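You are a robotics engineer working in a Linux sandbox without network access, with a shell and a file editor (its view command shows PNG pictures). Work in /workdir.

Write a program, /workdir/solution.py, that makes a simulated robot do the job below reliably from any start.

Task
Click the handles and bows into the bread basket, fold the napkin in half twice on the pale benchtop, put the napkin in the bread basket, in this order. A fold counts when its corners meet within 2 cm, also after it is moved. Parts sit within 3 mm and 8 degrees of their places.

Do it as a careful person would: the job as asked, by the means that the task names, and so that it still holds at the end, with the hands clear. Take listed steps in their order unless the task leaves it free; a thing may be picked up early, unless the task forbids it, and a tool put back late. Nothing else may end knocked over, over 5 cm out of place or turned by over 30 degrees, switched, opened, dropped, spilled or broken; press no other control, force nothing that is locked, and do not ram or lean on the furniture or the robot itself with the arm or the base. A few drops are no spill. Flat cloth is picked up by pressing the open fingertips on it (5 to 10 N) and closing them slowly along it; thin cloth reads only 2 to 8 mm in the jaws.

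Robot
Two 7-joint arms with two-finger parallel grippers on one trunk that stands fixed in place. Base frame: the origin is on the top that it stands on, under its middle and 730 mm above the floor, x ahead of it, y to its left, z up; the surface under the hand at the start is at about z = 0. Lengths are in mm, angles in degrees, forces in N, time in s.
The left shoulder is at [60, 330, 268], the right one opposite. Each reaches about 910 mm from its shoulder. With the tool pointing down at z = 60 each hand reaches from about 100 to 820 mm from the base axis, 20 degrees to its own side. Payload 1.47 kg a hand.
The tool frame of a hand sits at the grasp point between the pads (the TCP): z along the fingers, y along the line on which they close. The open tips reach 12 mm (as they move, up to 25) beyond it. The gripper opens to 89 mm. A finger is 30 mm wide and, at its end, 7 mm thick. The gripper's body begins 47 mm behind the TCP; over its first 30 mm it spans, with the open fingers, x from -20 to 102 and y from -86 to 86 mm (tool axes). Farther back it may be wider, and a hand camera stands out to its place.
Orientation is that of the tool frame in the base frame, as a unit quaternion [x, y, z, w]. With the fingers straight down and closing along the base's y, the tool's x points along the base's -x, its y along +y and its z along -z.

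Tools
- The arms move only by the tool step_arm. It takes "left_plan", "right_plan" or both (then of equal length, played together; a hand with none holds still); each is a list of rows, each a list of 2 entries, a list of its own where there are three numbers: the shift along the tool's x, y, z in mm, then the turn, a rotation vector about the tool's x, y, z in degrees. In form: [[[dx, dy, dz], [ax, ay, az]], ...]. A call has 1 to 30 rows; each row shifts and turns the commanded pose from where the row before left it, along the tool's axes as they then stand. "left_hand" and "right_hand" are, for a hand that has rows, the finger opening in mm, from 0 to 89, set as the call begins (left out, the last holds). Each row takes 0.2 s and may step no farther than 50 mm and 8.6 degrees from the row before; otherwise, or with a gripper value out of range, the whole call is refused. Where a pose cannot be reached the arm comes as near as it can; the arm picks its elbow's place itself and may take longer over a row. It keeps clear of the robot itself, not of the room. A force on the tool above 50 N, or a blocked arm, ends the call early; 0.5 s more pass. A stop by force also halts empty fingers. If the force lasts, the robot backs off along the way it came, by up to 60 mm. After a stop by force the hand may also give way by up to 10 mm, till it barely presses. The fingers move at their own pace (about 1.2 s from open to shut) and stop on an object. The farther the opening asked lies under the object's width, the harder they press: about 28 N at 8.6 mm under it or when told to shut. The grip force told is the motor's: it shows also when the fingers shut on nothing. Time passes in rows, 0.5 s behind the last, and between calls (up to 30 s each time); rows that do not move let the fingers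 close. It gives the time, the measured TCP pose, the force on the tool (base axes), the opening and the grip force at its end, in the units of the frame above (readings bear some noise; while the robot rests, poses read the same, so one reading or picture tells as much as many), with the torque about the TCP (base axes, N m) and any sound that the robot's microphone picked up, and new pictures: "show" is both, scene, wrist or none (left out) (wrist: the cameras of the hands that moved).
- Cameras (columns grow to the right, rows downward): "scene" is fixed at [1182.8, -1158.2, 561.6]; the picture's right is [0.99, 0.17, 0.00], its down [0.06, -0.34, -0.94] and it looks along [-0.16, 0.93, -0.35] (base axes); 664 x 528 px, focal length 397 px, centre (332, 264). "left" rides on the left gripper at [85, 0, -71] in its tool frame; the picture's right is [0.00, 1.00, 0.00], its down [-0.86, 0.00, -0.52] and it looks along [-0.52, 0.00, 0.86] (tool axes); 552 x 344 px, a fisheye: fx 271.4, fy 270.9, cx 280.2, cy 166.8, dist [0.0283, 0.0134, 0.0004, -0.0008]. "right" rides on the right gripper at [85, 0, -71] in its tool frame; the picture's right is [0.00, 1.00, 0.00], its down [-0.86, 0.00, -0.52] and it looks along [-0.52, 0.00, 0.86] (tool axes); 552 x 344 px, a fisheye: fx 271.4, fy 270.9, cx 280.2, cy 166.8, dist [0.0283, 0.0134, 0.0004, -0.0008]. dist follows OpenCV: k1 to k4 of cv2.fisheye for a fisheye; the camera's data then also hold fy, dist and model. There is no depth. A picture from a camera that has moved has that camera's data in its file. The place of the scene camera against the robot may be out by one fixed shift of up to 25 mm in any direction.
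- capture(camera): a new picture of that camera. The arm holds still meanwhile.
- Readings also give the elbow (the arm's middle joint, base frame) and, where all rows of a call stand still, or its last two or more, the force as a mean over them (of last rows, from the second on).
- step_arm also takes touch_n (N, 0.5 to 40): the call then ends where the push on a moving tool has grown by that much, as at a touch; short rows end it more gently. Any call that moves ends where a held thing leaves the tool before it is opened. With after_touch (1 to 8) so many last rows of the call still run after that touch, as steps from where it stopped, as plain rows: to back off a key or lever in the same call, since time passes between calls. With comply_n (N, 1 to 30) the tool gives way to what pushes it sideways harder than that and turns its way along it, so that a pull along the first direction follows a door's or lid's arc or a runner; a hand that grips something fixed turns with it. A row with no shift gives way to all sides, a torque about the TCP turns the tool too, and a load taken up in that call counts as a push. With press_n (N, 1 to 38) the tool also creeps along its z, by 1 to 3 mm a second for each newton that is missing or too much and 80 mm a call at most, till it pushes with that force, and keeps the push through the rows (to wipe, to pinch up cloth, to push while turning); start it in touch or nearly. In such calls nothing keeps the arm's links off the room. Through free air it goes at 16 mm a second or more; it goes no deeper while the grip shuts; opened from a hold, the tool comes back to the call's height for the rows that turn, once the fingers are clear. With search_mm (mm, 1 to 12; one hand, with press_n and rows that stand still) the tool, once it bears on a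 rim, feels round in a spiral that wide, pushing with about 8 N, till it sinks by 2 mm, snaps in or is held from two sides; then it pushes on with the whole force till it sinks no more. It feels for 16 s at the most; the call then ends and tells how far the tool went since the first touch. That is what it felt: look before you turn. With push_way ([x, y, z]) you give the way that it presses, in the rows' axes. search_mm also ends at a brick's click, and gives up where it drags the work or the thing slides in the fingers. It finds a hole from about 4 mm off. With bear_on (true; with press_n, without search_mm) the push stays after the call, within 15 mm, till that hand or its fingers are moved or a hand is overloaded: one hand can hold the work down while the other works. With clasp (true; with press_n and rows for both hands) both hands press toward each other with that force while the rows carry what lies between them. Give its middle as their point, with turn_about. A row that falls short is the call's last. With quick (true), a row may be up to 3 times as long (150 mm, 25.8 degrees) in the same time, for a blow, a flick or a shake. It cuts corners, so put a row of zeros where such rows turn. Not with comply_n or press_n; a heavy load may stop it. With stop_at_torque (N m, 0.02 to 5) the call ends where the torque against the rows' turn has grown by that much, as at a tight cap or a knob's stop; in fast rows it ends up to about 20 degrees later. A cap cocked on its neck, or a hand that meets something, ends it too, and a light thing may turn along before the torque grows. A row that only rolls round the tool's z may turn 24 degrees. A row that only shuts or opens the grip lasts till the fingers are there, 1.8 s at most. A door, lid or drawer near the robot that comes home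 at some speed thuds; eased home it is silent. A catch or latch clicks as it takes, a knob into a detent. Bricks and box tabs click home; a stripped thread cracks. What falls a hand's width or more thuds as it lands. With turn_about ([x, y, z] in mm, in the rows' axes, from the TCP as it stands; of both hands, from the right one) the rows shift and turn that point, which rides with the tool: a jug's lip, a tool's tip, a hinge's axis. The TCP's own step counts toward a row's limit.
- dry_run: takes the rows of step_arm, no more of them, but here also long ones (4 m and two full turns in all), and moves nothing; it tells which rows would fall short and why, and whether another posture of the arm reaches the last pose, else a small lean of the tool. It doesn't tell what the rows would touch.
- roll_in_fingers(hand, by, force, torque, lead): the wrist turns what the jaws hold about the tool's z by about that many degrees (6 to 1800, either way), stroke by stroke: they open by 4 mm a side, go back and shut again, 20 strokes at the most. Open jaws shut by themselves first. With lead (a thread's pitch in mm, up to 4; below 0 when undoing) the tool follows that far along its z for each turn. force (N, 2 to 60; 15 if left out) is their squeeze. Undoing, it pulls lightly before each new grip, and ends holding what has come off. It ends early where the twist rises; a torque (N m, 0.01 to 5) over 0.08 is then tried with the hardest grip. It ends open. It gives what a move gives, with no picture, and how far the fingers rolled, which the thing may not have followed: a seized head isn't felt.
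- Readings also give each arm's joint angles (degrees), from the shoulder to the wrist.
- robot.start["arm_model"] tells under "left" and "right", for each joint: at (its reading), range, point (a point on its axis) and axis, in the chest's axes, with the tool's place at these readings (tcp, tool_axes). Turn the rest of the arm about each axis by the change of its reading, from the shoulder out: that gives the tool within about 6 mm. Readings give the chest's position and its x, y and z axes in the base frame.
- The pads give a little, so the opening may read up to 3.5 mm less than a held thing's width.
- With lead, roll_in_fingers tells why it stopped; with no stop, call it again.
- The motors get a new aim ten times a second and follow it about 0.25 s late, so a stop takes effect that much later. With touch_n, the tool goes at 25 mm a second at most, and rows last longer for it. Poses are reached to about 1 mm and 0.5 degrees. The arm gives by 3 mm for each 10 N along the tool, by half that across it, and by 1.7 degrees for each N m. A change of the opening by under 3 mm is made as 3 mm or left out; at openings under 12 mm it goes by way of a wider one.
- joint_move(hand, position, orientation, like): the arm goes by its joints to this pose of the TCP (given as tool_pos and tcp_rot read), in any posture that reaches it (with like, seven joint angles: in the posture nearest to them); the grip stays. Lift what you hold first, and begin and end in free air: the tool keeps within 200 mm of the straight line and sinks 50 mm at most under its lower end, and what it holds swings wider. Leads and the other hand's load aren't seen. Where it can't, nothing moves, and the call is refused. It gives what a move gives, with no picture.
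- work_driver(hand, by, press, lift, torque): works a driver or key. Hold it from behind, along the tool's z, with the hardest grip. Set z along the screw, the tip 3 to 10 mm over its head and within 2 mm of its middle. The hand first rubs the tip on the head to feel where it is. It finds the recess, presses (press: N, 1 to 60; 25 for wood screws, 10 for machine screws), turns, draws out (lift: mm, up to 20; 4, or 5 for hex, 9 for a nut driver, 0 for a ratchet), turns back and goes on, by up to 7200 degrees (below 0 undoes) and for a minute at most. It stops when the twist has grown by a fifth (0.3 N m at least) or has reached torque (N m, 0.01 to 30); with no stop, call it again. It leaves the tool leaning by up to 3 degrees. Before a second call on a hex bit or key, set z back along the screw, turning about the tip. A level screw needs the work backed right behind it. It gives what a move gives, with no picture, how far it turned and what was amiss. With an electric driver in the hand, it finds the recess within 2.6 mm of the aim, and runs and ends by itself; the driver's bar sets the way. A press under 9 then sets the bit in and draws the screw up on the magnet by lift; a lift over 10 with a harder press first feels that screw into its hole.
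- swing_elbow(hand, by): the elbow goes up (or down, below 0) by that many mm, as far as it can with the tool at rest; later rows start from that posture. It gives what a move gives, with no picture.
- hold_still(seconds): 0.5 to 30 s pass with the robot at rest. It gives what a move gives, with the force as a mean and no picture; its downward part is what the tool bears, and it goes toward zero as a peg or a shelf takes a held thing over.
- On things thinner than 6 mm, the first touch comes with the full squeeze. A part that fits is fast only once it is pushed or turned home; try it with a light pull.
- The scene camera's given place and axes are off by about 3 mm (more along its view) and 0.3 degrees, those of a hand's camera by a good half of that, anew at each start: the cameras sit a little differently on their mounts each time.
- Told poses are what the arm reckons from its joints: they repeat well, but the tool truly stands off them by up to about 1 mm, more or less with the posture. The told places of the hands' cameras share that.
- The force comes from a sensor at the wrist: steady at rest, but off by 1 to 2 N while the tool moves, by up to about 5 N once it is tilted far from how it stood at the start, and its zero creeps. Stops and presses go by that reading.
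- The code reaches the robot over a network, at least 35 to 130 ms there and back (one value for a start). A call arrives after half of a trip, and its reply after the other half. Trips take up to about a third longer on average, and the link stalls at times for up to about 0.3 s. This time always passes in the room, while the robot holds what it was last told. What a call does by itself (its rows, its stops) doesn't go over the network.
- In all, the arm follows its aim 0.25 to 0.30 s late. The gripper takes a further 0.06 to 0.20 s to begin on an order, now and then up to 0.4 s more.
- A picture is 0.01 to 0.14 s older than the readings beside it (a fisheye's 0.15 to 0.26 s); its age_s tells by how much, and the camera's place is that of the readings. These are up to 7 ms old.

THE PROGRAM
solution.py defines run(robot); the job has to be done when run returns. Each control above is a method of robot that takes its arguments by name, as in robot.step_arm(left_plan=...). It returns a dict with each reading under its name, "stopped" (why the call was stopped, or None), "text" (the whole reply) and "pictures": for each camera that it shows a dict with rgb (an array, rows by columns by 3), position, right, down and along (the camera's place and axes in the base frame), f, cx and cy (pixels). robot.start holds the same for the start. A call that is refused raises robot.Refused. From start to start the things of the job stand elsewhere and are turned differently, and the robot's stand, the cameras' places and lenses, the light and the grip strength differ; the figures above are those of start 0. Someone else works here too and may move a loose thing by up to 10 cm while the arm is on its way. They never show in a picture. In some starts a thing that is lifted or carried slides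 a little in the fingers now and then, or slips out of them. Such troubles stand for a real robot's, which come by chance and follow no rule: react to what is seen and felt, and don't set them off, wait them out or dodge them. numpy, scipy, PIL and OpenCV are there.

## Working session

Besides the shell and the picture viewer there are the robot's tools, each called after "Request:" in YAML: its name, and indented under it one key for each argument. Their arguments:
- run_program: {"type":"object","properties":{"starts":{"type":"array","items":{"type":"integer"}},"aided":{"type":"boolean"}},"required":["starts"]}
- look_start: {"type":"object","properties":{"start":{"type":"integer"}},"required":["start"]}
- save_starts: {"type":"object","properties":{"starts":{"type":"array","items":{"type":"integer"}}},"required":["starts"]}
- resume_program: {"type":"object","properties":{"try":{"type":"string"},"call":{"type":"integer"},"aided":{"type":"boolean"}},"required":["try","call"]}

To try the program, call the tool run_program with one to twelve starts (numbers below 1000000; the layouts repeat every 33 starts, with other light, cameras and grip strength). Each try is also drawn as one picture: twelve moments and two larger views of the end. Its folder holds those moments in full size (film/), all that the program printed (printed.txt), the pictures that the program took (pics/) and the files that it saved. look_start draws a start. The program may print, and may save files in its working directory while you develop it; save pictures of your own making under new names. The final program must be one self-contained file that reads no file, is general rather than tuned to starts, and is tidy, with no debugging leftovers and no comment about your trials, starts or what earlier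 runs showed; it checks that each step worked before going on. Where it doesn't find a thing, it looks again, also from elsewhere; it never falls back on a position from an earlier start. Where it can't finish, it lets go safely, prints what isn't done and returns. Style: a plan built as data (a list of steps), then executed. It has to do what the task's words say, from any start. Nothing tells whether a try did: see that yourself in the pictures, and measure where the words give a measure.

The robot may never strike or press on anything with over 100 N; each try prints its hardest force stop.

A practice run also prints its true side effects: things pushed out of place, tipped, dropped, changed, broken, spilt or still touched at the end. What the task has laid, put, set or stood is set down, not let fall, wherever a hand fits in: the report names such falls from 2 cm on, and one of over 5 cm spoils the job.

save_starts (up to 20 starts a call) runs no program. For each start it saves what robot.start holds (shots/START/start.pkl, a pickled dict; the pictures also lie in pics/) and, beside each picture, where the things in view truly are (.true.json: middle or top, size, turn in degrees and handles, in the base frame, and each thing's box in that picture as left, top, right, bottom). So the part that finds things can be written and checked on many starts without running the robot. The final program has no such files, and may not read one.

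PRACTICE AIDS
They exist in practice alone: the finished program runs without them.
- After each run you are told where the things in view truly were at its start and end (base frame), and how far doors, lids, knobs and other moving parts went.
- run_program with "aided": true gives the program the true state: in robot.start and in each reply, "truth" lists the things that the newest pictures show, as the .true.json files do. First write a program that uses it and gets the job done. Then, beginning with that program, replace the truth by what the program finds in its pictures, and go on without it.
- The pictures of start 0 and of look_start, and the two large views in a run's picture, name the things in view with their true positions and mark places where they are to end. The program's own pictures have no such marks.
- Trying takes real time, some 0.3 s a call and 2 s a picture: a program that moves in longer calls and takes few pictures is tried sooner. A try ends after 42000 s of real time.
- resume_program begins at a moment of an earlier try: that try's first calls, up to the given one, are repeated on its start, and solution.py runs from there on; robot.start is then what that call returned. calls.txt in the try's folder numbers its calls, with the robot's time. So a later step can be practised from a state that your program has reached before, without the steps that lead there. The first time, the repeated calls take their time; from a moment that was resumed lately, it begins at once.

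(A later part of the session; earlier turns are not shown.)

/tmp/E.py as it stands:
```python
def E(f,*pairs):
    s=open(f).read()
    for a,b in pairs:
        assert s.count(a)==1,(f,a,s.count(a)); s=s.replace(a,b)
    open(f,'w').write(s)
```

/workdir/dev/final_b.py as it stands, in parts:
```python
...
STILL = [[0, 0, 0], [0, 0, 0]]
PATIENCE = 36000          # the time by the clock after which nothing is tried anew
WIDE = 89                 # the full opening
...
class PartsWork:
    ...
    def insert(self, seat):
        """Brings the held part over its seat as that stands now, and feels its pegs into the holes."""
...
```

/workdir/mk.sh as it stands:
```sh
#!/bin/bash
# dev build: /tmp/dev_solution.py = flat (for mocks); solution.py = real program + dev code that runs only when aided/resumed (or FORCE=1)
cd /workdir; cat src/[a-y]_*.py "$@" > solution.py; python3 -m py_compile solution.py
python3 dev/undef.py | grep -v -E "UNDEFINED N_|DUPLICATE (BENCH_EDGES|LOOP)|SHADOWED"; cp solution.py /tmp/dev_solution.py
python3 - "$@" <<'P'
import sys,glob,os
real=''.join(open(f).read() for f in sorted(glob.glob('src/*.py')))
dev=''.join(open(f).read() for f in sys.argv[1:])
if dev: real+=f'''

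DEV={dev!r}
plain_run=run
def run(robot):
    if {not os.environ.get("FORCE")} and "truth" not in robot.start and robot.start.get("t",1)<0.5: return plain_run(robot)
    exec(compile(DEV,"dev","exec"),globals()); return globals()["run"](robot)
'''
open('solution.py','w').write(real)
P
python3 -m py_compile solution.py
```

View /workdir/v/endcmp.png

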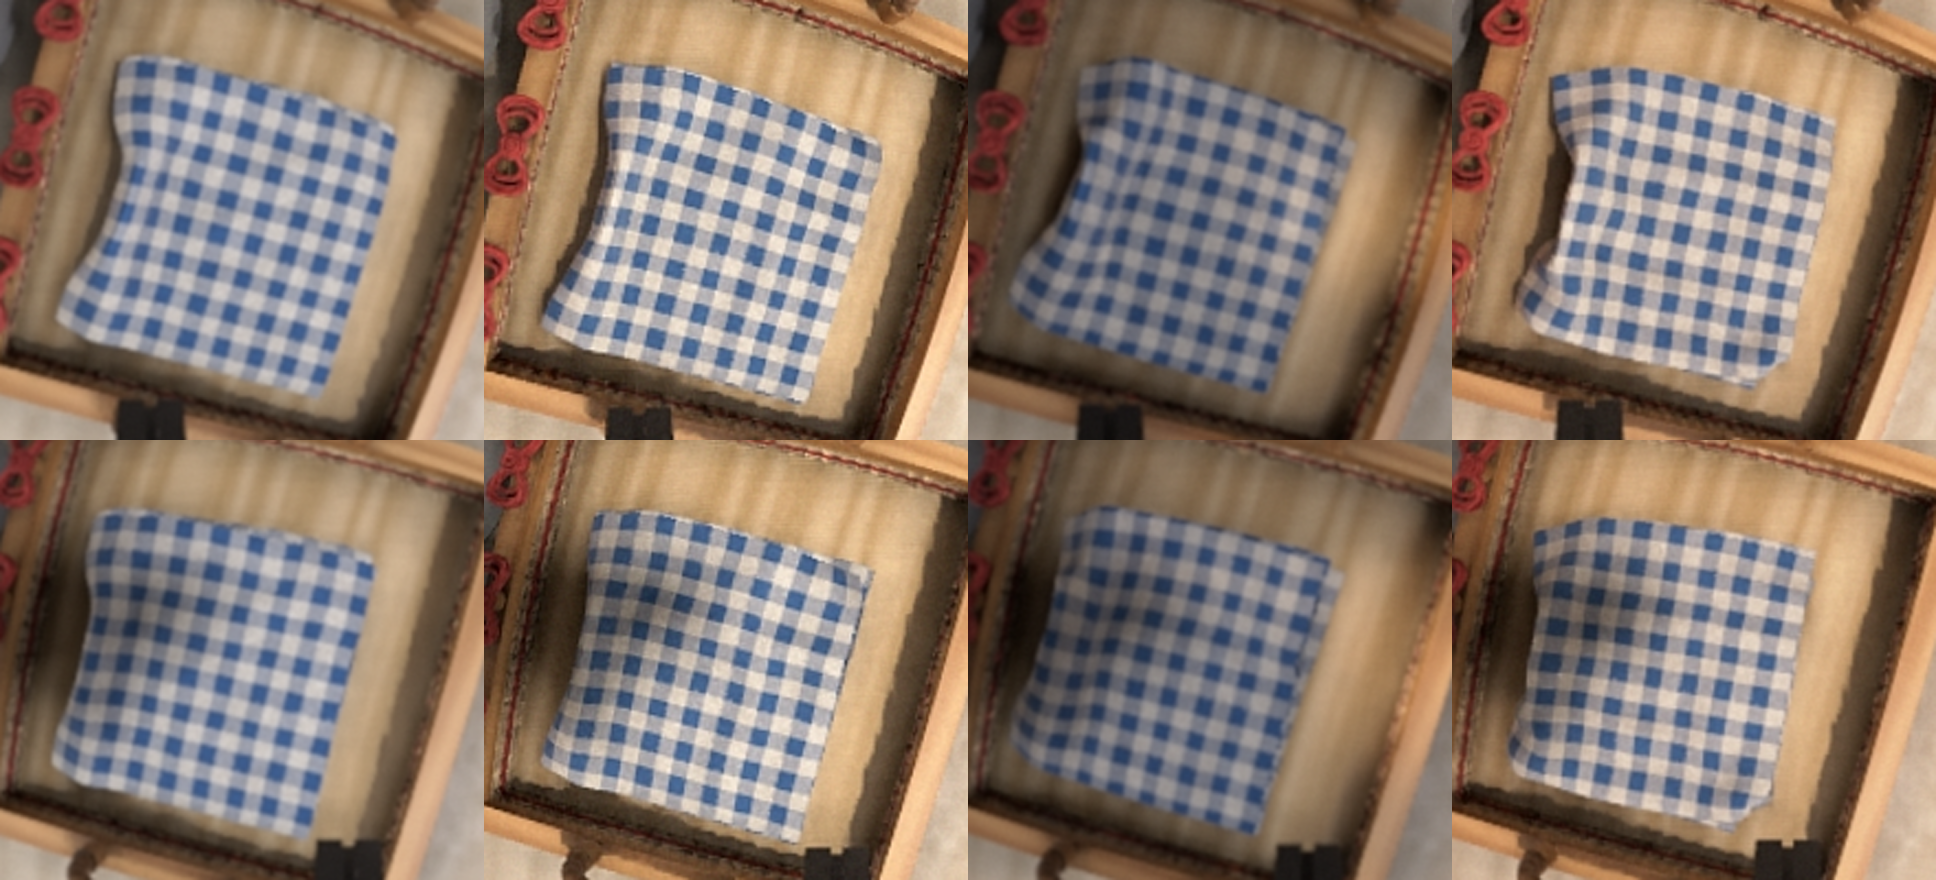

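```bash
cd /workdir && python3 - <<'P'
import sys; sys.path.insert(0,'/tmp')
from E import E
E('src/x_steps.py',('tries=15, back=1','tries=25, back=1'),('tries=15, back=2','tries=25, back=2'),('tries=8, back=3','tries=15, back=3'))
P
./mk.sh && cp solution.py dev/final_b.py && rm -rf dev/src27 && cp -r src dev/src27 && sed -i 's/^PATIENCE = 36000/PATIENCE = 10200/' solution.py && diff solution.py dev/final_b.py; python3 -m py_compile solution.py; python3 -m pyflakes solution.py 2>&1 | head; grep -c DEV solution.py; for s in 231 234 237 240 243 245 247 248 254 257 260 263; do echo -n "$s:$((s%33)) "; done
```

```text
checked
132c132
< PATIENCE = 10200          # the time by the clock after which nothing is tried anew
---
> PATIENCE = 36000          # the time by the clock after which nothing is tried anew
python3.13: No module named pyflakes
0
231:0 234:3 237:6 240:9 243:12 245:14 247:16 248:17 254:23 257:26 260:29 263:32 
```

Request:
run_program:
  starts: [231,234,237,240,243,245,247,248,254,257,260,263]

```text
start 231: the program ran to its end; ended at 4523 s after 2714 calls; force stops 0; side effects: none; picture: runs/147_start231/film.png
truly, at the start (base frame, mm): rope handle middle [727.0, -399.0, 44.0], turned 127.0 degrees; rope handle middle [697.0, -359.0, 44.0], turned 127.0 degrees; twine bow middle [600.0, -175.0, 10.0], turned -1.0 degrees; twine bow middle [540.0, -291.0, 14.0], turned -55.0 degrees; twine bow middle [633.0, -356.0, 19.0], turned -54.0 degrees; napkin middle [361.0, -149.0, 13.0], its own corners [[512.0, -134.0, 2.0], [431.0, -145.0, 1.0], [192.0, -148.0, 1.0], [344.0, -217.0, 1.0]], 29% lying open; pale benchtop top [276.0, -247.0, 0.0], turned 135.0 degrees; bread basket top [187.0, 103.0, 5.0], turned 135.0 degrees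; bread basket middle [187.0, 103.0, 23.0], turned 135.0 degrees; wound flower pot middle [283.0, -657.0, 38.0], turned 135.0 degrees; handle board middle [661.0, -311.0, 11.0], turned 127.0 degrees; lantern foot middle [389.0, -764.0, 83.0], turned 135.0 degrees
truly, at the end (base frame, mm): rope handle middle [97.0, 190.0, 68.0], turned 134.0 degrees; rope handle middle [261.0, 22.0, 68.0], turned -46.0 degrees; twine bow middle [95.0, 24.0, 49.0], turned 135.0 degrees; twine bow middle [144.0, -26.0, 49.0], turned -45.0 degrees; twine bow middle [46.0, 74.0, 49.0], turned -44.0 degrees; napkin middle [335.0, -121.0, 10.0], its own corners [[451.0, -274.0, 1.0], [288.0, -44.0, 10.0], [422.0, -44.0, 9.0], [287.0, -92.0, 22.0]], 26% lying open; pale benchtop top [276.0, -247.0, 0.0], turned 135.0 degrees; bread basket top [179.0, 106.0, 5.0], turned 134.0 degrees; lantern foot middle [389.0, -764.0, 83.0], turned 135.0 degrees; handle board middle [661.0, -311.0, 11.0], turned 127.0 degrees; wound flower pot middle [283.0, -657.0, 38.0], turned 135.0 degrees; dyed twine ball middle [432.0, -891.0, 34.0], turned -5.0 degrees
done: find the things on the bench
setback (click in the left handle): the left handle does not go into its holes
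setback (click in the left handle): the handle has swung in the fingers
setback (click in the left handle): the fingers missed the handle
done: click in the left handle
setback (click in the right handle): the handle has swung in the fingers
setback (click in the right handle): the right handle has not clicked
done: click in the right handle
setback (click in the left bow): the bow has slipped
setback (click in the left bow): the left bow does not stand in line
done: click in the left bow
done: click in the middle bow
done: click in the right bow
done: make room for the napkin
done: spread the napkin
done: fold the napkin in half
setback (fold it in half again): the layers do not lie in line: the napkin measures [164. 160.], with a notch of 9
setback (spread the napkin): the napkin has left the fingers
setback (spread the napkin): the napkin would not open out
setback (spread the napkin): the napkin would not open out
setback (spread the napkin): the napkin would not open out
setback (spread the napkin): the napkin would not open out
setback (spread the napkin): the napkin would not open out
not done: spread the napkin; fold the napkin in half; fold it in half again; lay it in the basket

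start 234: the program ran to its end; ended at 1559 s after 964 calls; force stops 0; side effects: none; picture: runs/147_start234/film.png
truly, at the start (base frame, mm): rope handle middle [746.0, -386.0, 44.0], turned 132.0 degrees; rope handle middle [713.0, -349.0, 44.0], turned 132.0 degrees; twine bow middle [592.0, -182.0, 14.0], turned -145.0 degrees; twine bow middle [643.0, -358.0, 19.0], turned 178.0 degrees; twine bow middle [545.0, -271.0, 10.0], turned 148.0 degrees; napkin middle [309.0, -266.0, 14.0], its own corners [[435.0, -184.0, 1.0], [382.0, -238.0, 1.0], [155.0, -331.0, 12.0], [348.0, -304.0, 1.0]], 28% lying open; pale benchtop top [276.0, -247.0, 0.0], turned 135.0 degrees; bread basket top [187.0, 103.0, 5.0], turned 135.0 degrees; handle board middle [673.0, -304.0, 11.0], turned 132.0 degrees; wound flower pot middle [283.0, -657.0, 38.0], turned 135.0 degrees; bread basket middle [187.0, 103.0, 23.0], turned 135.0 degrees
truly, at the end (base frame, mm): rope handle middle [269.0, 15.0, 68.0], turned -45.0 degrees; rope handle middle [103.0, 181.0, 68.0], turned 135.0 degrees; twine bow middle [103.0, 14.0, 49.0], turned 135.0 degrees; twine bow middle [53.0, 64.0, 49.0], turned -44.0 degrees; twine bow middle [152.0, -35.0, 49.0], turned 136.0 degrees; napkin middle [187.0, 83.0, 9.0], its own corners [[186.0, 188.0, 6.0], [192.0, 187.0, 6.0], [188.0, 185.0, 8.0], [188.0, 187.0, 7.0]], 25% lying open; pale benchtop top [276.0, -247.0, 0.0], turned 135.0 degrees; bread basket top [186.0, 98.0, 5.0], turned 135.0 degrees; bread basket middle [186.0, 98.0, 23.0], turned 135.0 degrees
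done: find the things on the bench
done: click in the left handle
done: click in the right handle
setback (click in the left bow): the bow has slipped
done: click in the left bow
done: click in the middle bow
setback (click in the right bow): the bow has slipped
done: click in the right bow
done: make room for the napkin
done: spread the napkin
done: fold the napkin in half
setback (fold it in half again): the layers do not lie in line: the napkin measures [319. 163.], with a notch of 8
done: spread the napkin
done: fold the napkin in half
done: fold it in half again
done: lay it in the basket

start 237: the program ran to its end; ended at 1462 s after 896 calls; force stops 0; side effects: none; picture: runs/147_start237/film.png
truly, at the start (base frame, mm): rope handle middle [709.0, -377.0, 44.0], turned 131.0 degrees; rope handle middle [676.0, -339.0, 44.0], turned 131.0 degrees; twine bow middle [619.0, -345.0, 19.0], turned 45.0 degrees; twine bow middle [638.0, -199.0, 19.0], turned -40.0 degrees; twine bow middle [536.0, -182.0, 9.0], turned -7.0 degrees; napkin middle [385.0, -210.0, 15.0], its own corners [[514.0, -141.0, 1.0], [465.0, -172.0, 1.0], [237.0, -257.0, 3.0], [411.0, -240.0, 1.0]], 26% lying open; pale benchtop top [276.0, -247.0, 0.0], turned 135.0 degrees; bread basket top [187.0, 103.0, 5.0], turned 135.0 degrees; handle board middle [637.0, -294.0, 11.0], turned 131.0 degrees; wound flower pot middle [283.0, -657.0, 38.0], turned 135.0 degrees
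truly, at the end (base frame, mm): rope handle middle [268.0, 18.0, 68.0], turned -45.0 degrees; twine bow middle [53.0, 67.0, 49.0], turned -45.0 degrees; twine bow middle [102.0, 18.0, 49.0], turned -45.0 degrees; twine bow middle [525.0, -176.0, 8.0], turned 0.0 degrees; napkin middle [385.0, -210.0, 15.0], its own corners [[514.0, -141.0, 1.0], [465.0, -172.0, 1.0], [237.0, -257.0, 3.0], [411.0, -240.0, 1.0]], 26% lying open; pale benchtop top [276.0, -247.0, 0.0], turned 135.0 degrees; bread basket top [185.0, 101.0, 5.0], turned 135.0 degrees; handle board middle [637.0, -295.0, 11.0], turned 131.0 degrees; bread basket middle [185.0, 101.0, 23.0], turned 135.0 degrees; lantern foot middle [389.0, -764.0, 83.0], turned 135.0 degrees; wound flower pot middle [283.0, -657.0, 38.0], turned 135.0 degrees; dyed twine ball middle [432.0, -891.0, 34.0], turned -5.0 degrees
done: find the things on the bench
done: click in the left handle
setback (click in the right handle): the handle has slipped
setback (click in the right handle): the handle has slipped
setback (click in the right handle): the handle has swung in the fingers
setback (click in the right handle): the handle has slipped
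done: click in the right handle
done: click in the left bow
done: click in the middle bow
setback (click in the right bow): no hand gets at the bow
setback (click in the right bow): no hand gets at the bow
setback (click in the right bow): no hand gets at the bow
setback (click in the right bow): no hand gets at the bow
setback (click in the right bow): no hand gets at the bow
setback (click in the right bow): no hand gets at the bow
setback (click in the right bow): no hand gets at the bow
setback (click in the right bow): no hand gets at the bow
setback (click in the right bow): no hand gets at the bow
setback (click in the right bow): no hand gets at the bow
setback (click in the right bow): no hand gets at the bow
setback (click in the right bow): no hand gets at the bow
setback (click in the right bow): no hand gets at the bow
setback (click in the right bow): no hand gets at the bow
setback (click in the right bow): no hand gets at the bow
setback (click in the right bow): no hand gets at the bow
not done: click in the right bow; make room for the napkin; spread the napkin; fold the napkin in half; fold it in half again; lay it in the basket

start 240: the program ran to its end; ended at 1399 s after 836 calls; force stops 0; side effects: none; picture: runs/147_start240/film.png
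truly, at the start (base frame, mm): rope handle middle [755.0, -378.0, 44.0], turned 133.0 degrees; rope handle middle [721.0, -341.0, 44.0], turned 133.0 degrees; twine bow middle [598.0, -181.0, 10.0], turned 100.0 degrees; twine bow middle [732.0, -292.0, 19.0], turned -109.0 degrees; twine bow middle [605.0, -322.0, 11.0], turned 133.0 degrees; napkin middle [324.0, -122.0, 14.0], its own corners [[468.0, -103.0, 2.0], [411.0, -124.0, 1.0], [164.0, -89.0, 2.0], [318.0, -154.0, 1.0]], 31% lying open; pale benchtop top [276.0, -247.0, 0.0], turned 135.0 degrees; bread basket top [187.0, 103.0, 5.0], turned 135.0 degrees; handle board middle [680.0, -298.0, 11.0], turned 133.0 degrees; bread basket middle [187.0, 103.0, 23.0], turned 135.0 degrees; wound flower pot middle [283.0, -657.0, 38.0], turned 135.0 degrees
truly, at the end (base frame, mm): rope handle middle [270.0, 16.0, 68.0], turned 135.0 degrees; rope handle middle [103.0, 182.0, 68.0], turned 135.0 degrees; twine bow middle [54.0, 65.0, 49.0], turned -42.0 degrees; twine bow middle [104.0, 15.0, 49.0], turned -45.0 degrees; twine bow middle [153.0, -34.0, 49.0], turned 136.0 degrees; napkin middle [189.0, 84.0, 9.0], its own corners [[187.0, 192.0, 8.0], [191.0, 188.0, 7.0], [191.0, 186.0, 6.0], [191.0, 189.0, 8.0]], 25% lying open; pale benchtop top [276.0, -247.0, 0.0], turned 135.0 degrees; bread basket top [187.0, 99.0, 5.0], turned 135.0 degrees; bread basket middle [187.0, 99.0, 23.0], turned 135.0 degrees
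done: find the things on the bench
done: click in the left handle
done: click in the right handle
done: click in the left bow
done: click in the middle bow
done: click in the right bow
done: make room for the napkin
done: spread the napkin
done: fold the napkin in half
setback (fold it in half again): the layers do not lie in line: the napkin measures [165. 163.], with a notch of 9
done: spread the napkin
done: fold the napkin in half
done: fold it in half again
done: lay it in the basket

start 243: the program ran to its end; ended at 1893 s after 1122 calls; force stops 0; side effects: none; picture: runs/147_start243/film.png
truly, at the start (base frame, mm): rope handle middle [742.0, -362.0, 44.0], turned 143.0 degrees; rope handle middle [702.0, -332.0, 44.0], turned 143.0 degrees; twine bow middle [631.0, -353.0, 19.0], turned -171.0 degrees; twine bow middle [704.0, -246.0, 11.0], turned 141.0 degrees; twine bow middle [537.0, -198.0, 14.0], turned -126.0 degrees; napkin middle [322.0, -235.0, 14.0], its own corners [[458.0, -164.0, 1.0], [385.0, -204.0, 1.0], [169.0, -284.0, 4.0], [351.0, -281.0, 1.0]], 26% lying open; pale benchtop top [276.0, -247.0, 0.0], turned 135.0 degrees; bread basket top [187.0, 103.0, 5.0], turned 135.0 degrees; wound flower pot middle [283.0, -657.0, 38.0], turned 135.0 degrees; handle board middle [654.0, -296.0, 11.0], turned 143.0 degrees; lantern foot middle [389.0, -764.0, 83.0], turned 135.0 degrees; bread basket middle [187.0, 103.0, 23.0], turned 135.0 degrees
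truly, at the end (base frame, mm): rope handle middle [268.0, 16.0, 68.0], turned -45.0 degrees; rope handle middle [102.0, 183.0, 68.0], turned 135.0 degrees; twine bow middle [52.0, 67.0, 49.0], turned -46.0 degrees; twine bow middle [101.0, 17.0, 49.0], turned -45.0 degrees; twine bow middle [151.0, -33.0, 49.0], turned 135.0 degrees; napkin middle [188.0, 84.0, 9.0], its own corners [[189.0, 188.0, 7.0], [192.0, 187.0, 15.0], [190.0, 187.0, 11.0], [190.0, 189.0, 10.0]], 24% lying open; pale benchtop top [276.0, -247.0, 0.0], turned 135.0 degrees; bread basket top [185.0, 100.0, 5.0], turned 135.0 degrees; bread basket middle [185.0, 100.0, 23.0], turned 135.0 degrees
done: find the things on the bench
done: click in the left handle
done: click in the right handle
done: click in the left bow
done: click in the middle bow
setback (click in the right bow): the fingers met something on their way to the bow
setback (click in the right bow): the fingers met something on their way to the bow
done: click in the right bow
done: make room for the napkin
setback (spread the napkin): the napkin would not open out
done: spread the napkin
done: fold the napkin in half
done: fold it in half again
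done: lay it in the basket

start 245: the program ran to its end; ended at 1714 s after 1117 calls; force stops 0; side effects: none; picture: runs/147_start245/film.png
truly, at the start (base frame, mm): rope handle middle [344.0, -665.0, 44.0], turned 103.0 degrees; rope handle middle [332.0, -616.0, 44.0], turned 103.0 degrees; twine bow middle [238.0, -565.0, 14.0], turned -91.0 degrees; twine bow middle [249.0, -427.0, 10.0], turned -38.0 degrees; twine bow middle [326.0, -433.0, 19.0], turned 169.0 degrees; napkin middle [72.0, -180.0, 13.0], its own corners [[213.0, -233.0, 9.0], [148.0, -230.0, 1.0], [-28.0, -67.0, 1.0], [51.0, -247.0, 1.0]], 30% lying open; pale benchtop top [70.0, -220.0, 0.0], turned 90.0 degrees; bread basket top [255.0, 90.0, 5.0], turned 90.0 degrees; lantern foot middle [-215.0, -665.0, 83.0], turned 90.0 degrees; bread basket middle [255.0, 90.0, 23.0], turned 90.0 degrees; handle board middle [319.0, -558.0, 11.0], turned 103.0 degrees; dyed twine ball middle [-275.0, -785.0, 34.0], turned -50.0 degrees; wound flower pot middle [-215.0, -515.0, 38.0], turned 90.0 degrees
truly, at the end (base frame, mm): rope handle middle [251.0, -32.0, 68.0], turned 89.0 degrees; rope handle middle [253.0, 203.0, 68.0], turned 90.0 degrees; twine bow middle [134.0, 16.0, 49.0], turned -90.0 degrees; twine bow middle [135.0, 86.0, 49.0], turned -91.0 degrees; twine bow middle [136.0, 156.0, 49.0], turned -91.0 degrees; napkin middle [245.0, 104.0, 10.0], its own corners [[317.0, 181.0, 8.0], [314.0, 179.0, 10.0], [316.0, 181.0, 15.0], [320.0, 178.0, 6.0]], 25% lying open; pale benchtop top [70.0, -220.0, 0.0], turned 90.0 degrees; bread basket top [252.0, 85.0, 5.0], turned 90.0 degrees; bread basket middle [252.0, 85.0, 23.0], turned 90.0 degrees
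done: find the things on the bench
done: click in the left handle
done: click in the right handle
done: click in the left bow
done: click in the middle bow
done: click in the right bow
done: make room for the napkin
setback (spread the napkin): the napkin is nowhere to be seen
done: spread the napkin
done: fold the napkin in half
done: fold it in half again
done: lay it in the basket

start 247: the program ran to its end; ended at 3558 s after 2186 calls; force stops 0; side effects: bb basket is still touched; picture: runs/147_start247/film.png
truly, at the start (base frame, mm): rope handle middle [739.0, -378.0, 44.0], turned 135.0 degrees; rope handle middle [704.0, -343.0, 44.0], turned 135.0 degrees; twine bow middle [511.0, -252.0, 11.0], turned 64.0 degrees; twine bow middle [709.0, -235.0, 14.0], turned 120.0 degrees; twine bow middle [630.0, -166.0, 14.0], turned 135.0 degrees; napkin middle [311.0, -237.0, 14.0], its own corners [[438.0, -169.0, 1.0], [353.0, -196.0, 1.0], [157.0, -266.0, 2.0], [326.0, -285.0, 8.0]], 24% lying open; pale benchtop top [276.0, -247.0, 0.0], turned 135.0 degrees; bread basket top [187.0, 103.0, 5.0], turned 135.0 degrees; wound flower pot middle [283.0, -657.0, 38.0], turned 135.0 degrees; handle board middle [661.0, -300.0, 11.0], turned 135.0 degrees; lantern foot middle [389.0, -764.0, 83.0], turned 135.0 degrees; bread basket middle [187.0, 103.0, 23.0], turned 135.0 degrees
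truly, at the end (base frame, mm): rope handle middle [248.0, -34.0, 90.0], turned 126.0 degrees; rope handle middle [110.0, 156.0, 90.0], turned 126.0 degrees; twine bow middle [83.0, -9.0, 93.0], turned 127.0 degrees; twine bow middle [190.0, 158.0, 24.0], turned -142.0 degrees; twine bow middle [42.0, 48.0, 93.0], turned -56.0 degrees; napkin middle [311.0, -237.0, 14.0], its own corners [[438.0, -169.0, 1.0], [353.0, -196.0, 1.0], [157.0, -266.0, 2.0], [326.0, -285.0, 8.0]], 24% lying open; pale benchtop top [276.0, -247.0, 0.0], turned 135.0 degrees; bread basket top [170.0, 54.0, 28.0], turned 126.0 degrees; bread basket middle [173.0, 56.0, 46.0], turned 126.0 degrees
done: find the things on the bench
done: click in the left handle
setback (click in the right handle): the handle has slipped
setback (click in the right handle): the right handle has not clicked
setback (click in the right handle): the right handle has not clicked
setback (click in the right handle): the fingers missed the handle
setback (click in the right handle): the fingers met something on their way to the handle
setback (click in the right handle): the fingers met something on their way to the handle
setback (click in the right handle): no grip is found for the right handle
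setback (click in the right handle): the handle has slipped
done: click in the right handle
setback (click in the left bow): the left bow does not stand in line
setback (click in the left bow): the bow has slipped
setback (click in the left bow): the bow has slipped
done: click in the left bow
setback (click in the middle bow): the middle bow does not stand in line
done: click in the middle bow
setback (click in the right bow): the basket is nowhere to be seen
setback (click in the right bow): the basket is nowhere to be seen
setback (click in the right bow): the basket is nowhere to be seen
setback (click in the right bow): the basket is nowhere to be seen
setback (click in the right bow): the basket is nowhere to be seen
setback (click in the right bow): the fingers met something on their way to the bow
setback (click in the right bow): the fingers met something on their way to the bow
setback (click in the right bow): the fingers met something on their way to the bow
setback (click in the right bow): the fingers met something on their way to the bow
setback (click in the right bow): the fingers met something on their way to the bow
setback (click in the right bow): the fingers met something on their way to the bow
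setback (click in the right bow): the fingers met something on their way to the bow
setback (click in the right bow): the fingers met something on their way to the bow
setback (click in the right bow): the fingers met something on their way to the bow
setback (click in the right bow): the fingers met something on their way to the bow
setback (click in the right bow): the fingers met something on their way to the bow
not done: click in the right bow; make room for the napkin; spread the napkin; fold the napkin in half; fold it in half again; lay it in the basket

start 248: the program ran to its end; ended at 4131 s after 2365 calls; force stops 0; side effects: none; picture: runs/147_start248/film.png
truly, at the start (base frame, mm): rope handle middle [399.0, -200.0, 44.0], turned 99.0 degrees; rope handle middle [392.0, -151.0, 44.0], turned 99.0 degrees; twine bow middle [305.0, 10.0, 19.0], turned 176.0 degrees; twine bow middle [409.0, -37.0, 25.0], turned 99.0 degrees; twine bow middle [418.0, 35.0, 19.0], turned 180.0 degrees; napkin middle [253.0, 190.0, 14.0], its own corners [[396.0, 155.0, 1.0], [322.0, 159.0, 1.0], [102.0, 259.0, 1.0], [259.0, 126.0, 1.0]], 31% lying open; pale benchtop top [120.0, 230.0, 0.0], turned 90.0 degrees; bread basket top [305.0, 540.0, 5.0], turned 90.0 degrees; handle board middle [382.0, -92.0, 11.0], turned 99.0 degrees; bread basket middle [305.0, 540.0, 23.0], turned 90.0 degrees
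truly, at the end (base frame, mm): rope handle middle [297.0, 436.0, 68.0], turned 88.0 degrees; rope handle middle [303.0, 671.0, 68.0], turned 89.0 degrees; twine bow middle [181.0, 486.0, 49.0], turned -92.0 degrees; twine bow middle [185.0, 626.0, 49.0], turned 89.0 degrees; twine bow middle [183.0, 556.0, 49.0], turned -90.0 degrees; napkin middle [301.0, 246.0, 7.0], its own corners [[428.0, 238.0, 18.0], [235.0, 170.0, 22.0], [276.0, 278.0, 17.0], [365.0, 383.0, 1.0]], 52% lying open; pale benchtop top [120.0, 230.0, 0.0], turned 90.0 degrees; bread basket top [300.0, 553.0, 5.0], turned 89.0 degrees; bread basket middle [300.0, 553.0, 23.0], turned 89.0 degrees
done: find the things on the bench
done: click in the left handle
done: click in the right handle
done: click in the left bow
done: click in the middle bow
done: click in the right bow
done: make room for the napkin
done: spread the napkin
done: fold the napkin in half
setback (fold it in half again): the layers do not lie in line: the napkin measures [168. 161.], with a notch of 9
done: spread the napkin
done: fold the napkin in half
done: fold it in half again
setback (lay it in the basket): the top layer is wrinkled or falls short of the others
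setback (spread the napkin): the napkin would not open out
done: spread the napkin
setback (fold the napkin in half): the layers do not lie in line: the napkin measures [319. 176.], with a notch of 12
done: spread the napkin
done: fold the napkin in half
setback (fold it in half again): the layers do not lie in line: the napkin measures [165. 171.], with a notch of 15
setback (spread the napkin): the napkin would not open out
setback (spread the napkin): the napkin would not open out
not done: spread the napkin; fold the napkin in half; fold it in half again; lay it in the basket

start 254: the program ran to its end; ended at 4596 s after 2703 calls; force stops 0; side effects: none; picture: runs/147_start254/film.png
truly, at the start (base frame, mm): rope handle middle [681.0, -418.0, 44.0], turned 108.0 degrees; rope handle middle [666.0, -370.0, 44.0], turned 108.0 degrees; twine bow middle [699.0, -315.0, 19.0], turned 93.0 degrees; twine bow middle [644.0, -182.0, 19.0], turned 1.0 degrees; twine bow middle [540.0, -223.0, 14.0], turned -81.0 degrees; napkin middle [355.0, -200.0, 14.0], its own corners [[485.0, -141.0, 1.0], [439.0, -181.0, 1.0], [195.0, -230.0, 1.0], [393.0, -236.0, 1.0]], 27% lying open; pale benchtop top [276.0, -247.0, 0.0], turned 135.0 degrees; bread basket top [187.0, 103.0, 5.0], turned 135.0 degrees; handle board middle [648.0, -313.0, 11.0], turned 108.0 degrees; wound flower pot middle [283.0, -657.0, 38.0], turned 135.0 degrees; bread basket middle [187.0, 103.0, 23.0], turned 135.0 degrees
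truly, at the end (base frame, mm): rope handle middle [270.0, 14.0, 68.0], turned 136.0 degrees; rope handle middle [103.0, 180.0, 68.0], turned 135.0 degrees; twine bow middle [154.0, -36.0, 49.0], turned 135.0 degrees; napkin middle [429.0, -85.0, 2.0], its own corners [[274.0, -17.0, 5.0], [487.0, -241.0, 10.0], [642.0, -91.0, 4.0], [428.0, 117.0, 6.0]], 81% lying open; pale benchtop top [276.0, -247.0, 0.0], turned 135.0 degrees; bread basket top [187.0, 97.0, 5.0], turned 135.0 degrees; lantern foot middle [389.0, -764.0, 83.0], turned 135.0 degrees; handle board middle [645.0, -310.0, 11.0], turned 108.0 degrees; wound flower pot middle [283.0, -657.0, 38.0], turned 135.0 degrees; dyed twine ball middle [432.0, -891.0, 34.0], turned -5.0 degrees
done: find the things on the bench
done: click in the left handle
done: click in the right handle
setback (click in the left bow): the left bow does not stand in line
done: click in the left bow
setback (click in the middle bow): the fingers missed the bow
setback (click in the middle bow): the fingers met something on their way to the bow
done: click in the middle bow
done: click in the right bow
done: make room for the napkin
done: spread the napkin
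done: fold the napkin in half
setback (fold it in half again): the top layer is wrinkled or falls short of the others
setback (spread the napkin): the napkin would not open out
done: spread the napkin
setback (fold the napkin in half): the layers do not lie in line: the napkin measures [330. 163.], with a notch of 20
setback (spread the napkin): the napkin would not open out
done: spread the napkin
setback (fold the napkin in half): the layers do not lie in line: the napkin measures [328. 156.], with a notch of 16
done: spread the napkin
done: fold the napkin in half
done: fold it in half again
setback (lay it in the basket): the top layer is wrinkled or falls short of the others
setback (spread the napkin): the napkin would not open out
not done: spread the napkin; fold the napkin in half; fold it in half again; lay it in the basket

start 257: the program ran to its end; ended at 1737 s after 1083 calls; force stops 0; side effects: none; picture: runs/147_start257/film.png
truly, at the start (base frame, mm): rope handle middle [748.0, -373.0, 44.0], turned 137.0 degrees; rope handle middle [711.0, -339.0, 44.0], turned 137.0 degrees; twine bow middle [551.0, -219.0, 16.0], turned 137.0 degrees; twine bow middle [694.0, -302.0, 19.0], turned 51.0 degrees; twine bow middle [622.0, -150.0, 14.0], turned -175.0 degrees; napkin middle [284.0, -130.0, 11.0], its own corners [[433.0, -96.0, 1.0], [372.0, -124.0, 1.0], [117.0, -152.0, 1.0], [305.0, -188.0, 1.0]], 27% lying open; pale benchtop top [276.0, -247.0, 0.0], turned 135.0 degrees; bread basket top [187.0, 103.0, 5.0], turned 135.0 degrees; bread basket middle [187.0, 103.0, 23.0], turned 135.0 degrees; handle board middle [667.0, -299.0, 11.0], turned 137.0 degrees
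truly, at the end (base frame, mm): rope handle middle [268.0, 12.0, 68.0], turned -44.0 degrees; rope handle middle [100.0, 177.0, 68.0], turned 135.0 degrees; twine bow middle [170.0, 100.0, 13.0], turned 138.0 degrees; twine bow middle [278.0, 103.0, 19.0], turned -153.0 degrees; twine bow middle [52.0, 60.0, 50.0], turned 134.0 degrees; napkin middle [284.0, -130.0, 11.0], its own corners [[433.0, -96.0, 1.0], [372.0, -124.0, 1.0], [117.0, -152.0, 1.0], [305.0, -188.0, 1.0]], 27% lying open; pale benchtop top [276.0, -247.0, 0.0], turned 135.0 degrees; bread basket top [184.0, 95.0, 5.0], turned 136.0 degrees; bread basket middle [184.0, 95.0, 23.0], turned 136.0 degrees; lantern foot middle [389.0, -764.0, 83.0], turned 135.0 degrees; handle board middle [667.0, -299.0, 11.0], turned 137.0 degrees; wound flower pot middle [283.0, -657.0, 38.0], turned 135.0 degrees; dyed twine ball middle [432.0, -891.0, 34.0], turned -5.0 degrees; dyed twine ball middle [-283.0, -7.0, 31.0], turned -5.0 degrees
done: find the things on the bench
done: click in the left handle
done: click in the right handle
setback (click in the left bow): the bow has slipped
setback (click in the left bow): the fingers missed the bow
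setback (click in the left bow): the bow is not where it was
setback (click in the left bow): the left bow does not go into its holes
setback (click in the left bow): the bow has slipped
setback (click in the left bow): the bow has slipped
setback (click in the left bow): the fingers missed the bow
setback (click in the left bow): the left bow does not stand in line
setback (click in the left bow): the right hand can't bring the left bow to its seat
setback (click in the left bow): the right hand can't bring the left bow to its seat
setback (click in the left bow): the left bow does not stand in line
setback (click in the left bow): the left arm can't get there
setback (click in the left bow): the left bow has not clicked
setback (click in the left bow): the left bow has not clicked
setback (click in the left bow): the left bow has not clicked
setback (click in the left bow): the left bow has not clicked
not done: click in the left bow; click in the middle bow; click in the right bow; make room for the napkin; spread the napkin; fold the napkin in half; fold it in half again; lay it in the basket

start 260: the program ran to its end; ended at 4454 s after 2582 calls; force stops 0; side effects: none; picture: runs/147_start260/film.png
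truly, at the start (base frame, mm): rope handle middle [388.0, -206.0, 44.0], turned 98.0 degrees; rope handle middle [382.0, -156.0, 44.0], turned 98.0 degrees; twine bow middle [312.0, 20.0, 19.0], turned 38.0 degrees; twine bow middle [440.0, -34.0, 11.0], turned -92.0 degrees; twine bow middle [376.0, 47.0, 14.0], turned -58.0 degrees; napkin middle [214.0, 181.0, 13.0], its own corners [[355.0, 143.0, 1.0], [286.0, 149.0, 1.0], [73.0, 243.0, 1.0], [213.0, 117.0, 1.0]], 27% lying open; pale benchtop top [120.0, 230.0, 0.0], turned 90.0 degrees; bread basket top [305.0, 540.0, 5.0], turned 90.0 degrees; handle board middle [374.0, -97.0, 11.0], turned 98.0 degrees; bread basket middle [305.0, 540.0, 23.0], turned 90.0 degrees
truly, at the end (base frame, mm): rope handle middle [300.0, 418.0, 68.0], turned 90.0 degrees; rope handle middle [301.0, 653.0, 68.0], turned 89.0 degrees; napkin middle [321.0, 236.0, 11.0], its own corners [[238.0, 375.0, 2.0], [393.0, 251.0, 4.0], [494.0, 157.0, 3.0], [364.0, 286.0, 4.0]], 34% lying open; pale benchtop top [120.0, 230.0, 0.0], turned 90.0 degrees; bread basket top [300.0, 536.0, 5.0], turned 90.0 degrees; bread basket middle [300.0, 536.0, 23.0], turned 90.0 degrees
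done: find the things on the bench
done: click in the left handle
done: click in the right handle
done: click in the left bow
done: click in the middle bow
setback (click in the right bow): no hand gets at the bow
setback (click in the right bow): the right bow does not stand in line
setback (click in the right bow): the bow is not where it was
setback (click in the right bow): the fingers missed the bow
setback (click in the right bow): the bow is not where it was
setback (click in the right bow): the fingers met something on their way to the bow
setback (click in the right bow): the fingers met something on their way to the bow
setback (click in the right bow): the right bow does not stand in line
done: click in the right bow
done: make room for the napkin
done: spread the napkin
done: fold the napkin in half
setback (fold it in half again): the layers do not lie in line: the napkin measures [197. 214.], with a notch of 59
setback (spread the napkin): the napkin has left the fingers
setback (spread the napkin): the napkin has left the fingers
setback (spread the napkin): the napkin would not open out
setback (spread the napkin): the napkin would not open out
setback (spread the napkin): the napkin has left the fingers
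setback (spread the napkin): the napkin would not open out
done: spread the napkin
done: fold the napkin in half
setback (fold it in half again): the layers do not lie in line: the napkin measures [168. 184.], with a notch of 25
setback (spread the napkin): the napkin would not open out
not done: spread the napkin; fold the napkin in half; fold it in half again; lay it in the basket

start 263: the program ran to its end; ended at 5341 s after 3222 calls; force stops 0; side effects: none; picture: runs/147_start263/film.png
truly, at the start (base frame, mm): rope handle middle [381.0, -488.0, 44.0], turned 89.0 degrees; rope handle middle [381.0, -438.0, 44.0], turned 89.0 degrees; twine bow middle [311.0, -315.0, 11.0], turned 90.0 degrees; twine bow middle [416.0, -409.0, 19.0], turned 165.0 degrees; twine bow middle [416.0, -243.0, 17.0], turned -113.0 degrees; napkin middle [227.0, -102.0, 14.0], its own corners [[347.0, -187.0, 1.0], [278.0, -160.0, 1.0], [104.0, 8.0, 1.0], [201.0, -141.0, 8.0]], 26% lying open; pale benchtop top [120.0, -70.0, 0.0], turned 90.0 degrees; bread basket top [305.0, 240.0, 5.0], turned 90.0 degrees; handle board middle [382.0, -378.0, 11.0], turned 89.0 degrees; bread basket middle [305.0, 240.0, 23.0], turned 90.0 degrees
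truly, at the end (base frame, mm): rope handle middle [344.0, 138.0, 68.0], turned 100.0 degrees; rope handle middle [302.0, 369.0, 68.0], turned 101.0 degrees; twine bow middle [195.0, 302.0, 49.0], turned 100.0 degrees; twine bow middle [220.0, 164.0, 49.0], turned 101.0 degrees; twine bow middle [208.0, 233.0, 49.0], turned -81.0 degrees; napkin middle [324.0, -58.0, 3.0], its own corners [[456.0, -224.0, 2.0], [272.0, -201.0, 2.0], [259.0, 83.0, 16.0], [469.0, 83.0, 1.0]], 79% lying open; pale benchtop top [120.0, -70.0, 0.0], turned 90.0 degrees; bread basket top [323.0, 254.0, 5.0], turned 100.0 degrees; handle board middle [383.0, -376.0, 11.0], turned 89.0 degrees
done: find the things on the bench
setback (click in the left handle): the handle has slipped
setback (click in the left handle): the handle has slipped
setback (click in the left handle): the handle has swung in the fingers
setback (click in the left handle): no hand gets at the handle
setback (click in the left handle): the fingers met something on their way to the handle
setback (click in the left handle): the handle has swung in the fingers
setback (click in the left handle): the handle has slipped
setback (click in the left handle): the left handle has not clicked
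done: click in the left handle
setback (click in the right handle): no hand gets at the handle
done: click in the right handle
done: click in the left bow
setback (click in the middle bow): the right hand can't bring the middle bow to its seat
done: click in the middle bow
done: click in the right bow
done: make room for the napkin
done: spread the napkin
setback (fold the napkin in half): the layers do not lie in line: the napkin measures [329. 165.], with a notch of 30
setback (spread the napkin): the napkin would not open out
setback (spread the napkin): the napkin would not open out
setback (spread the napkin): the napkin would not open out
done: spread the napkin
setback (fold the napkin in half): the top layer is wrinkled or falls short of the others
setback (spread the napkin): the napkin would not open out
setback (spread the napkin): the napkin would not open out
not done: spread the napkin; fold the napkin in half; fold it in half again; lay it in the basket
```

```bash
cd /workdir && ./mk.sh; python3 - <<'P'
import glob,cv2,numpy as np
def pics(s): return sorted(glob.glob(f'runs/147_start{s}/pics/*.png'),key=lambda f:int(f.split('/')[-1].split('_')[0]))
def tile(f):
    im=cv2.resize(cv2.imread(f),(480,300)); cv2.putText(im,f[14:17]+' '+f.split('/')[-1][:-4],(5,18),0,0.6,(0,255,255),2); return im
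a,b,c=pics(237),pics(247),pics(257)
print(len(a),len(b),len(c))
rows=[[a[-47],a[-30],a[-3],a[-1]],[c[-12],c[-7],c[-3],c[-1]],[b[int(len(b)*k)] for k in (0.35,0.42,0.5,0.56)],[b[int(len(b)*k)] for k in (0.62,0.7,0.85,0.995)]]
cv2.imwrite('v/f147.png',np.vstack([np.hstack([tile(f) for f in r]) for r in rows]))
P
tail -32 runs/147_start237/calls.txt | tr '\n' ';'; echo; tail -60 runs/147_start257/calls.txt | tr '\n' ';'
```

```text
checked
210 508 177
859 1416.0 s step_arm;860 1416.1 s capture;861 1417.6 s step_arm;862 1418.7 s step_arm;863 1418.8 s capture;864 1421.5 s step_arm;865 1425.0 s joint_move;866 1426.4 s step_arm;867 1426.6 s capture;868 1428.5 s step_arm;869 1428.6 s capture;870 1430.0 s step_arm;871 1430.1 s capture;872 1433.0 s step_arm;873 1435.8 s joint_move;874 1437.2 s step_arm;875 1437.3 s capture;876 1439.2 s step_arm;877 1439.4 s capture;878 1440.9 s step_arm;879 1441.0 s capture;880 1443.8 s step_arm;881 1449.0 s joint_move;882 1453.4 s joint_move;883 1454.8 s step_arm;884 1455.0 s capture;885 1456.7 s step_arm;886 1456.9 s capture;887 1458.3 s step_arm;888 1459.4 s step_arm;889 1459.5 s capture;890 1462.3 s step_arm;
1004 1621.1 s step_arm;1005 1621.2 s capture;1006 1622.6 s step_arm;1007 1622.7 s capture;1008 1626.6 s joint_move;1009 1631.7 s joint_move;1010 1632.7 s step_arm;1011 1632.7 s capture;1012 1634.3 s step_arm;1013 1634.4 s capture;1014 1635.8 s step_arm;1015 1635.9 s capture;1016 1644.2 s joint_move;1017 1647.1 s joint_move;1018 1648.1 s step_arm;1019 1648.2 s capture;1020 1649.6 s step_arm;1021 1650.6 s step_arm;1022 1650.6 s capture;1023 1655.1 s joint_move;1024 1659.6 s joint_move;1025 1663.6 s joint_move;1026 1664.8 s step_arm;1027 1664.8 s capture;1028 1667.5 s step_arm;1029 1667.5 s capture;1030 1668.9 s step_arm;1031 1669.0 s capture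;1032 1679.0 s joint_move;1033 1683.2 s joint_move;1034 1684.2 s step_arm;1035 1684.3 s capture;1036 1685.7 s step_arm;1037 1686.7 s step_arm;1038 1686.8 s capture;1039 1691.2 s joint_move;1040 1695.6 s joint_move;1041 1696.6 s step_arm;1042 1696.6 s capture;1043 1699.1 s step_arm;1044 1699.1 s capture;1045 1700.5 s step_arm;1046 1700.6 s capture;1047 1706.7 s joint_move;1048 1711.9 s joint_move;1049 1714.8 s joint_move;1050 1715.9 s step_arm;1051 1715.9 s capture;1052 1717.3 s step_arm;1053 1718.3 s step_arm;1054 1718.4 s capture;1055 1722.2 s joint_move;1056 1731.2 s joint_move;1057 1732.2 s step_arm;1058 1732.2 s capture;1059 1733.8 s step_arm;1060 1733.9 s capture;1061 1736.1 s step_arm;1062 1737.2 s step_arm;1063 1737.2 s capture;
```

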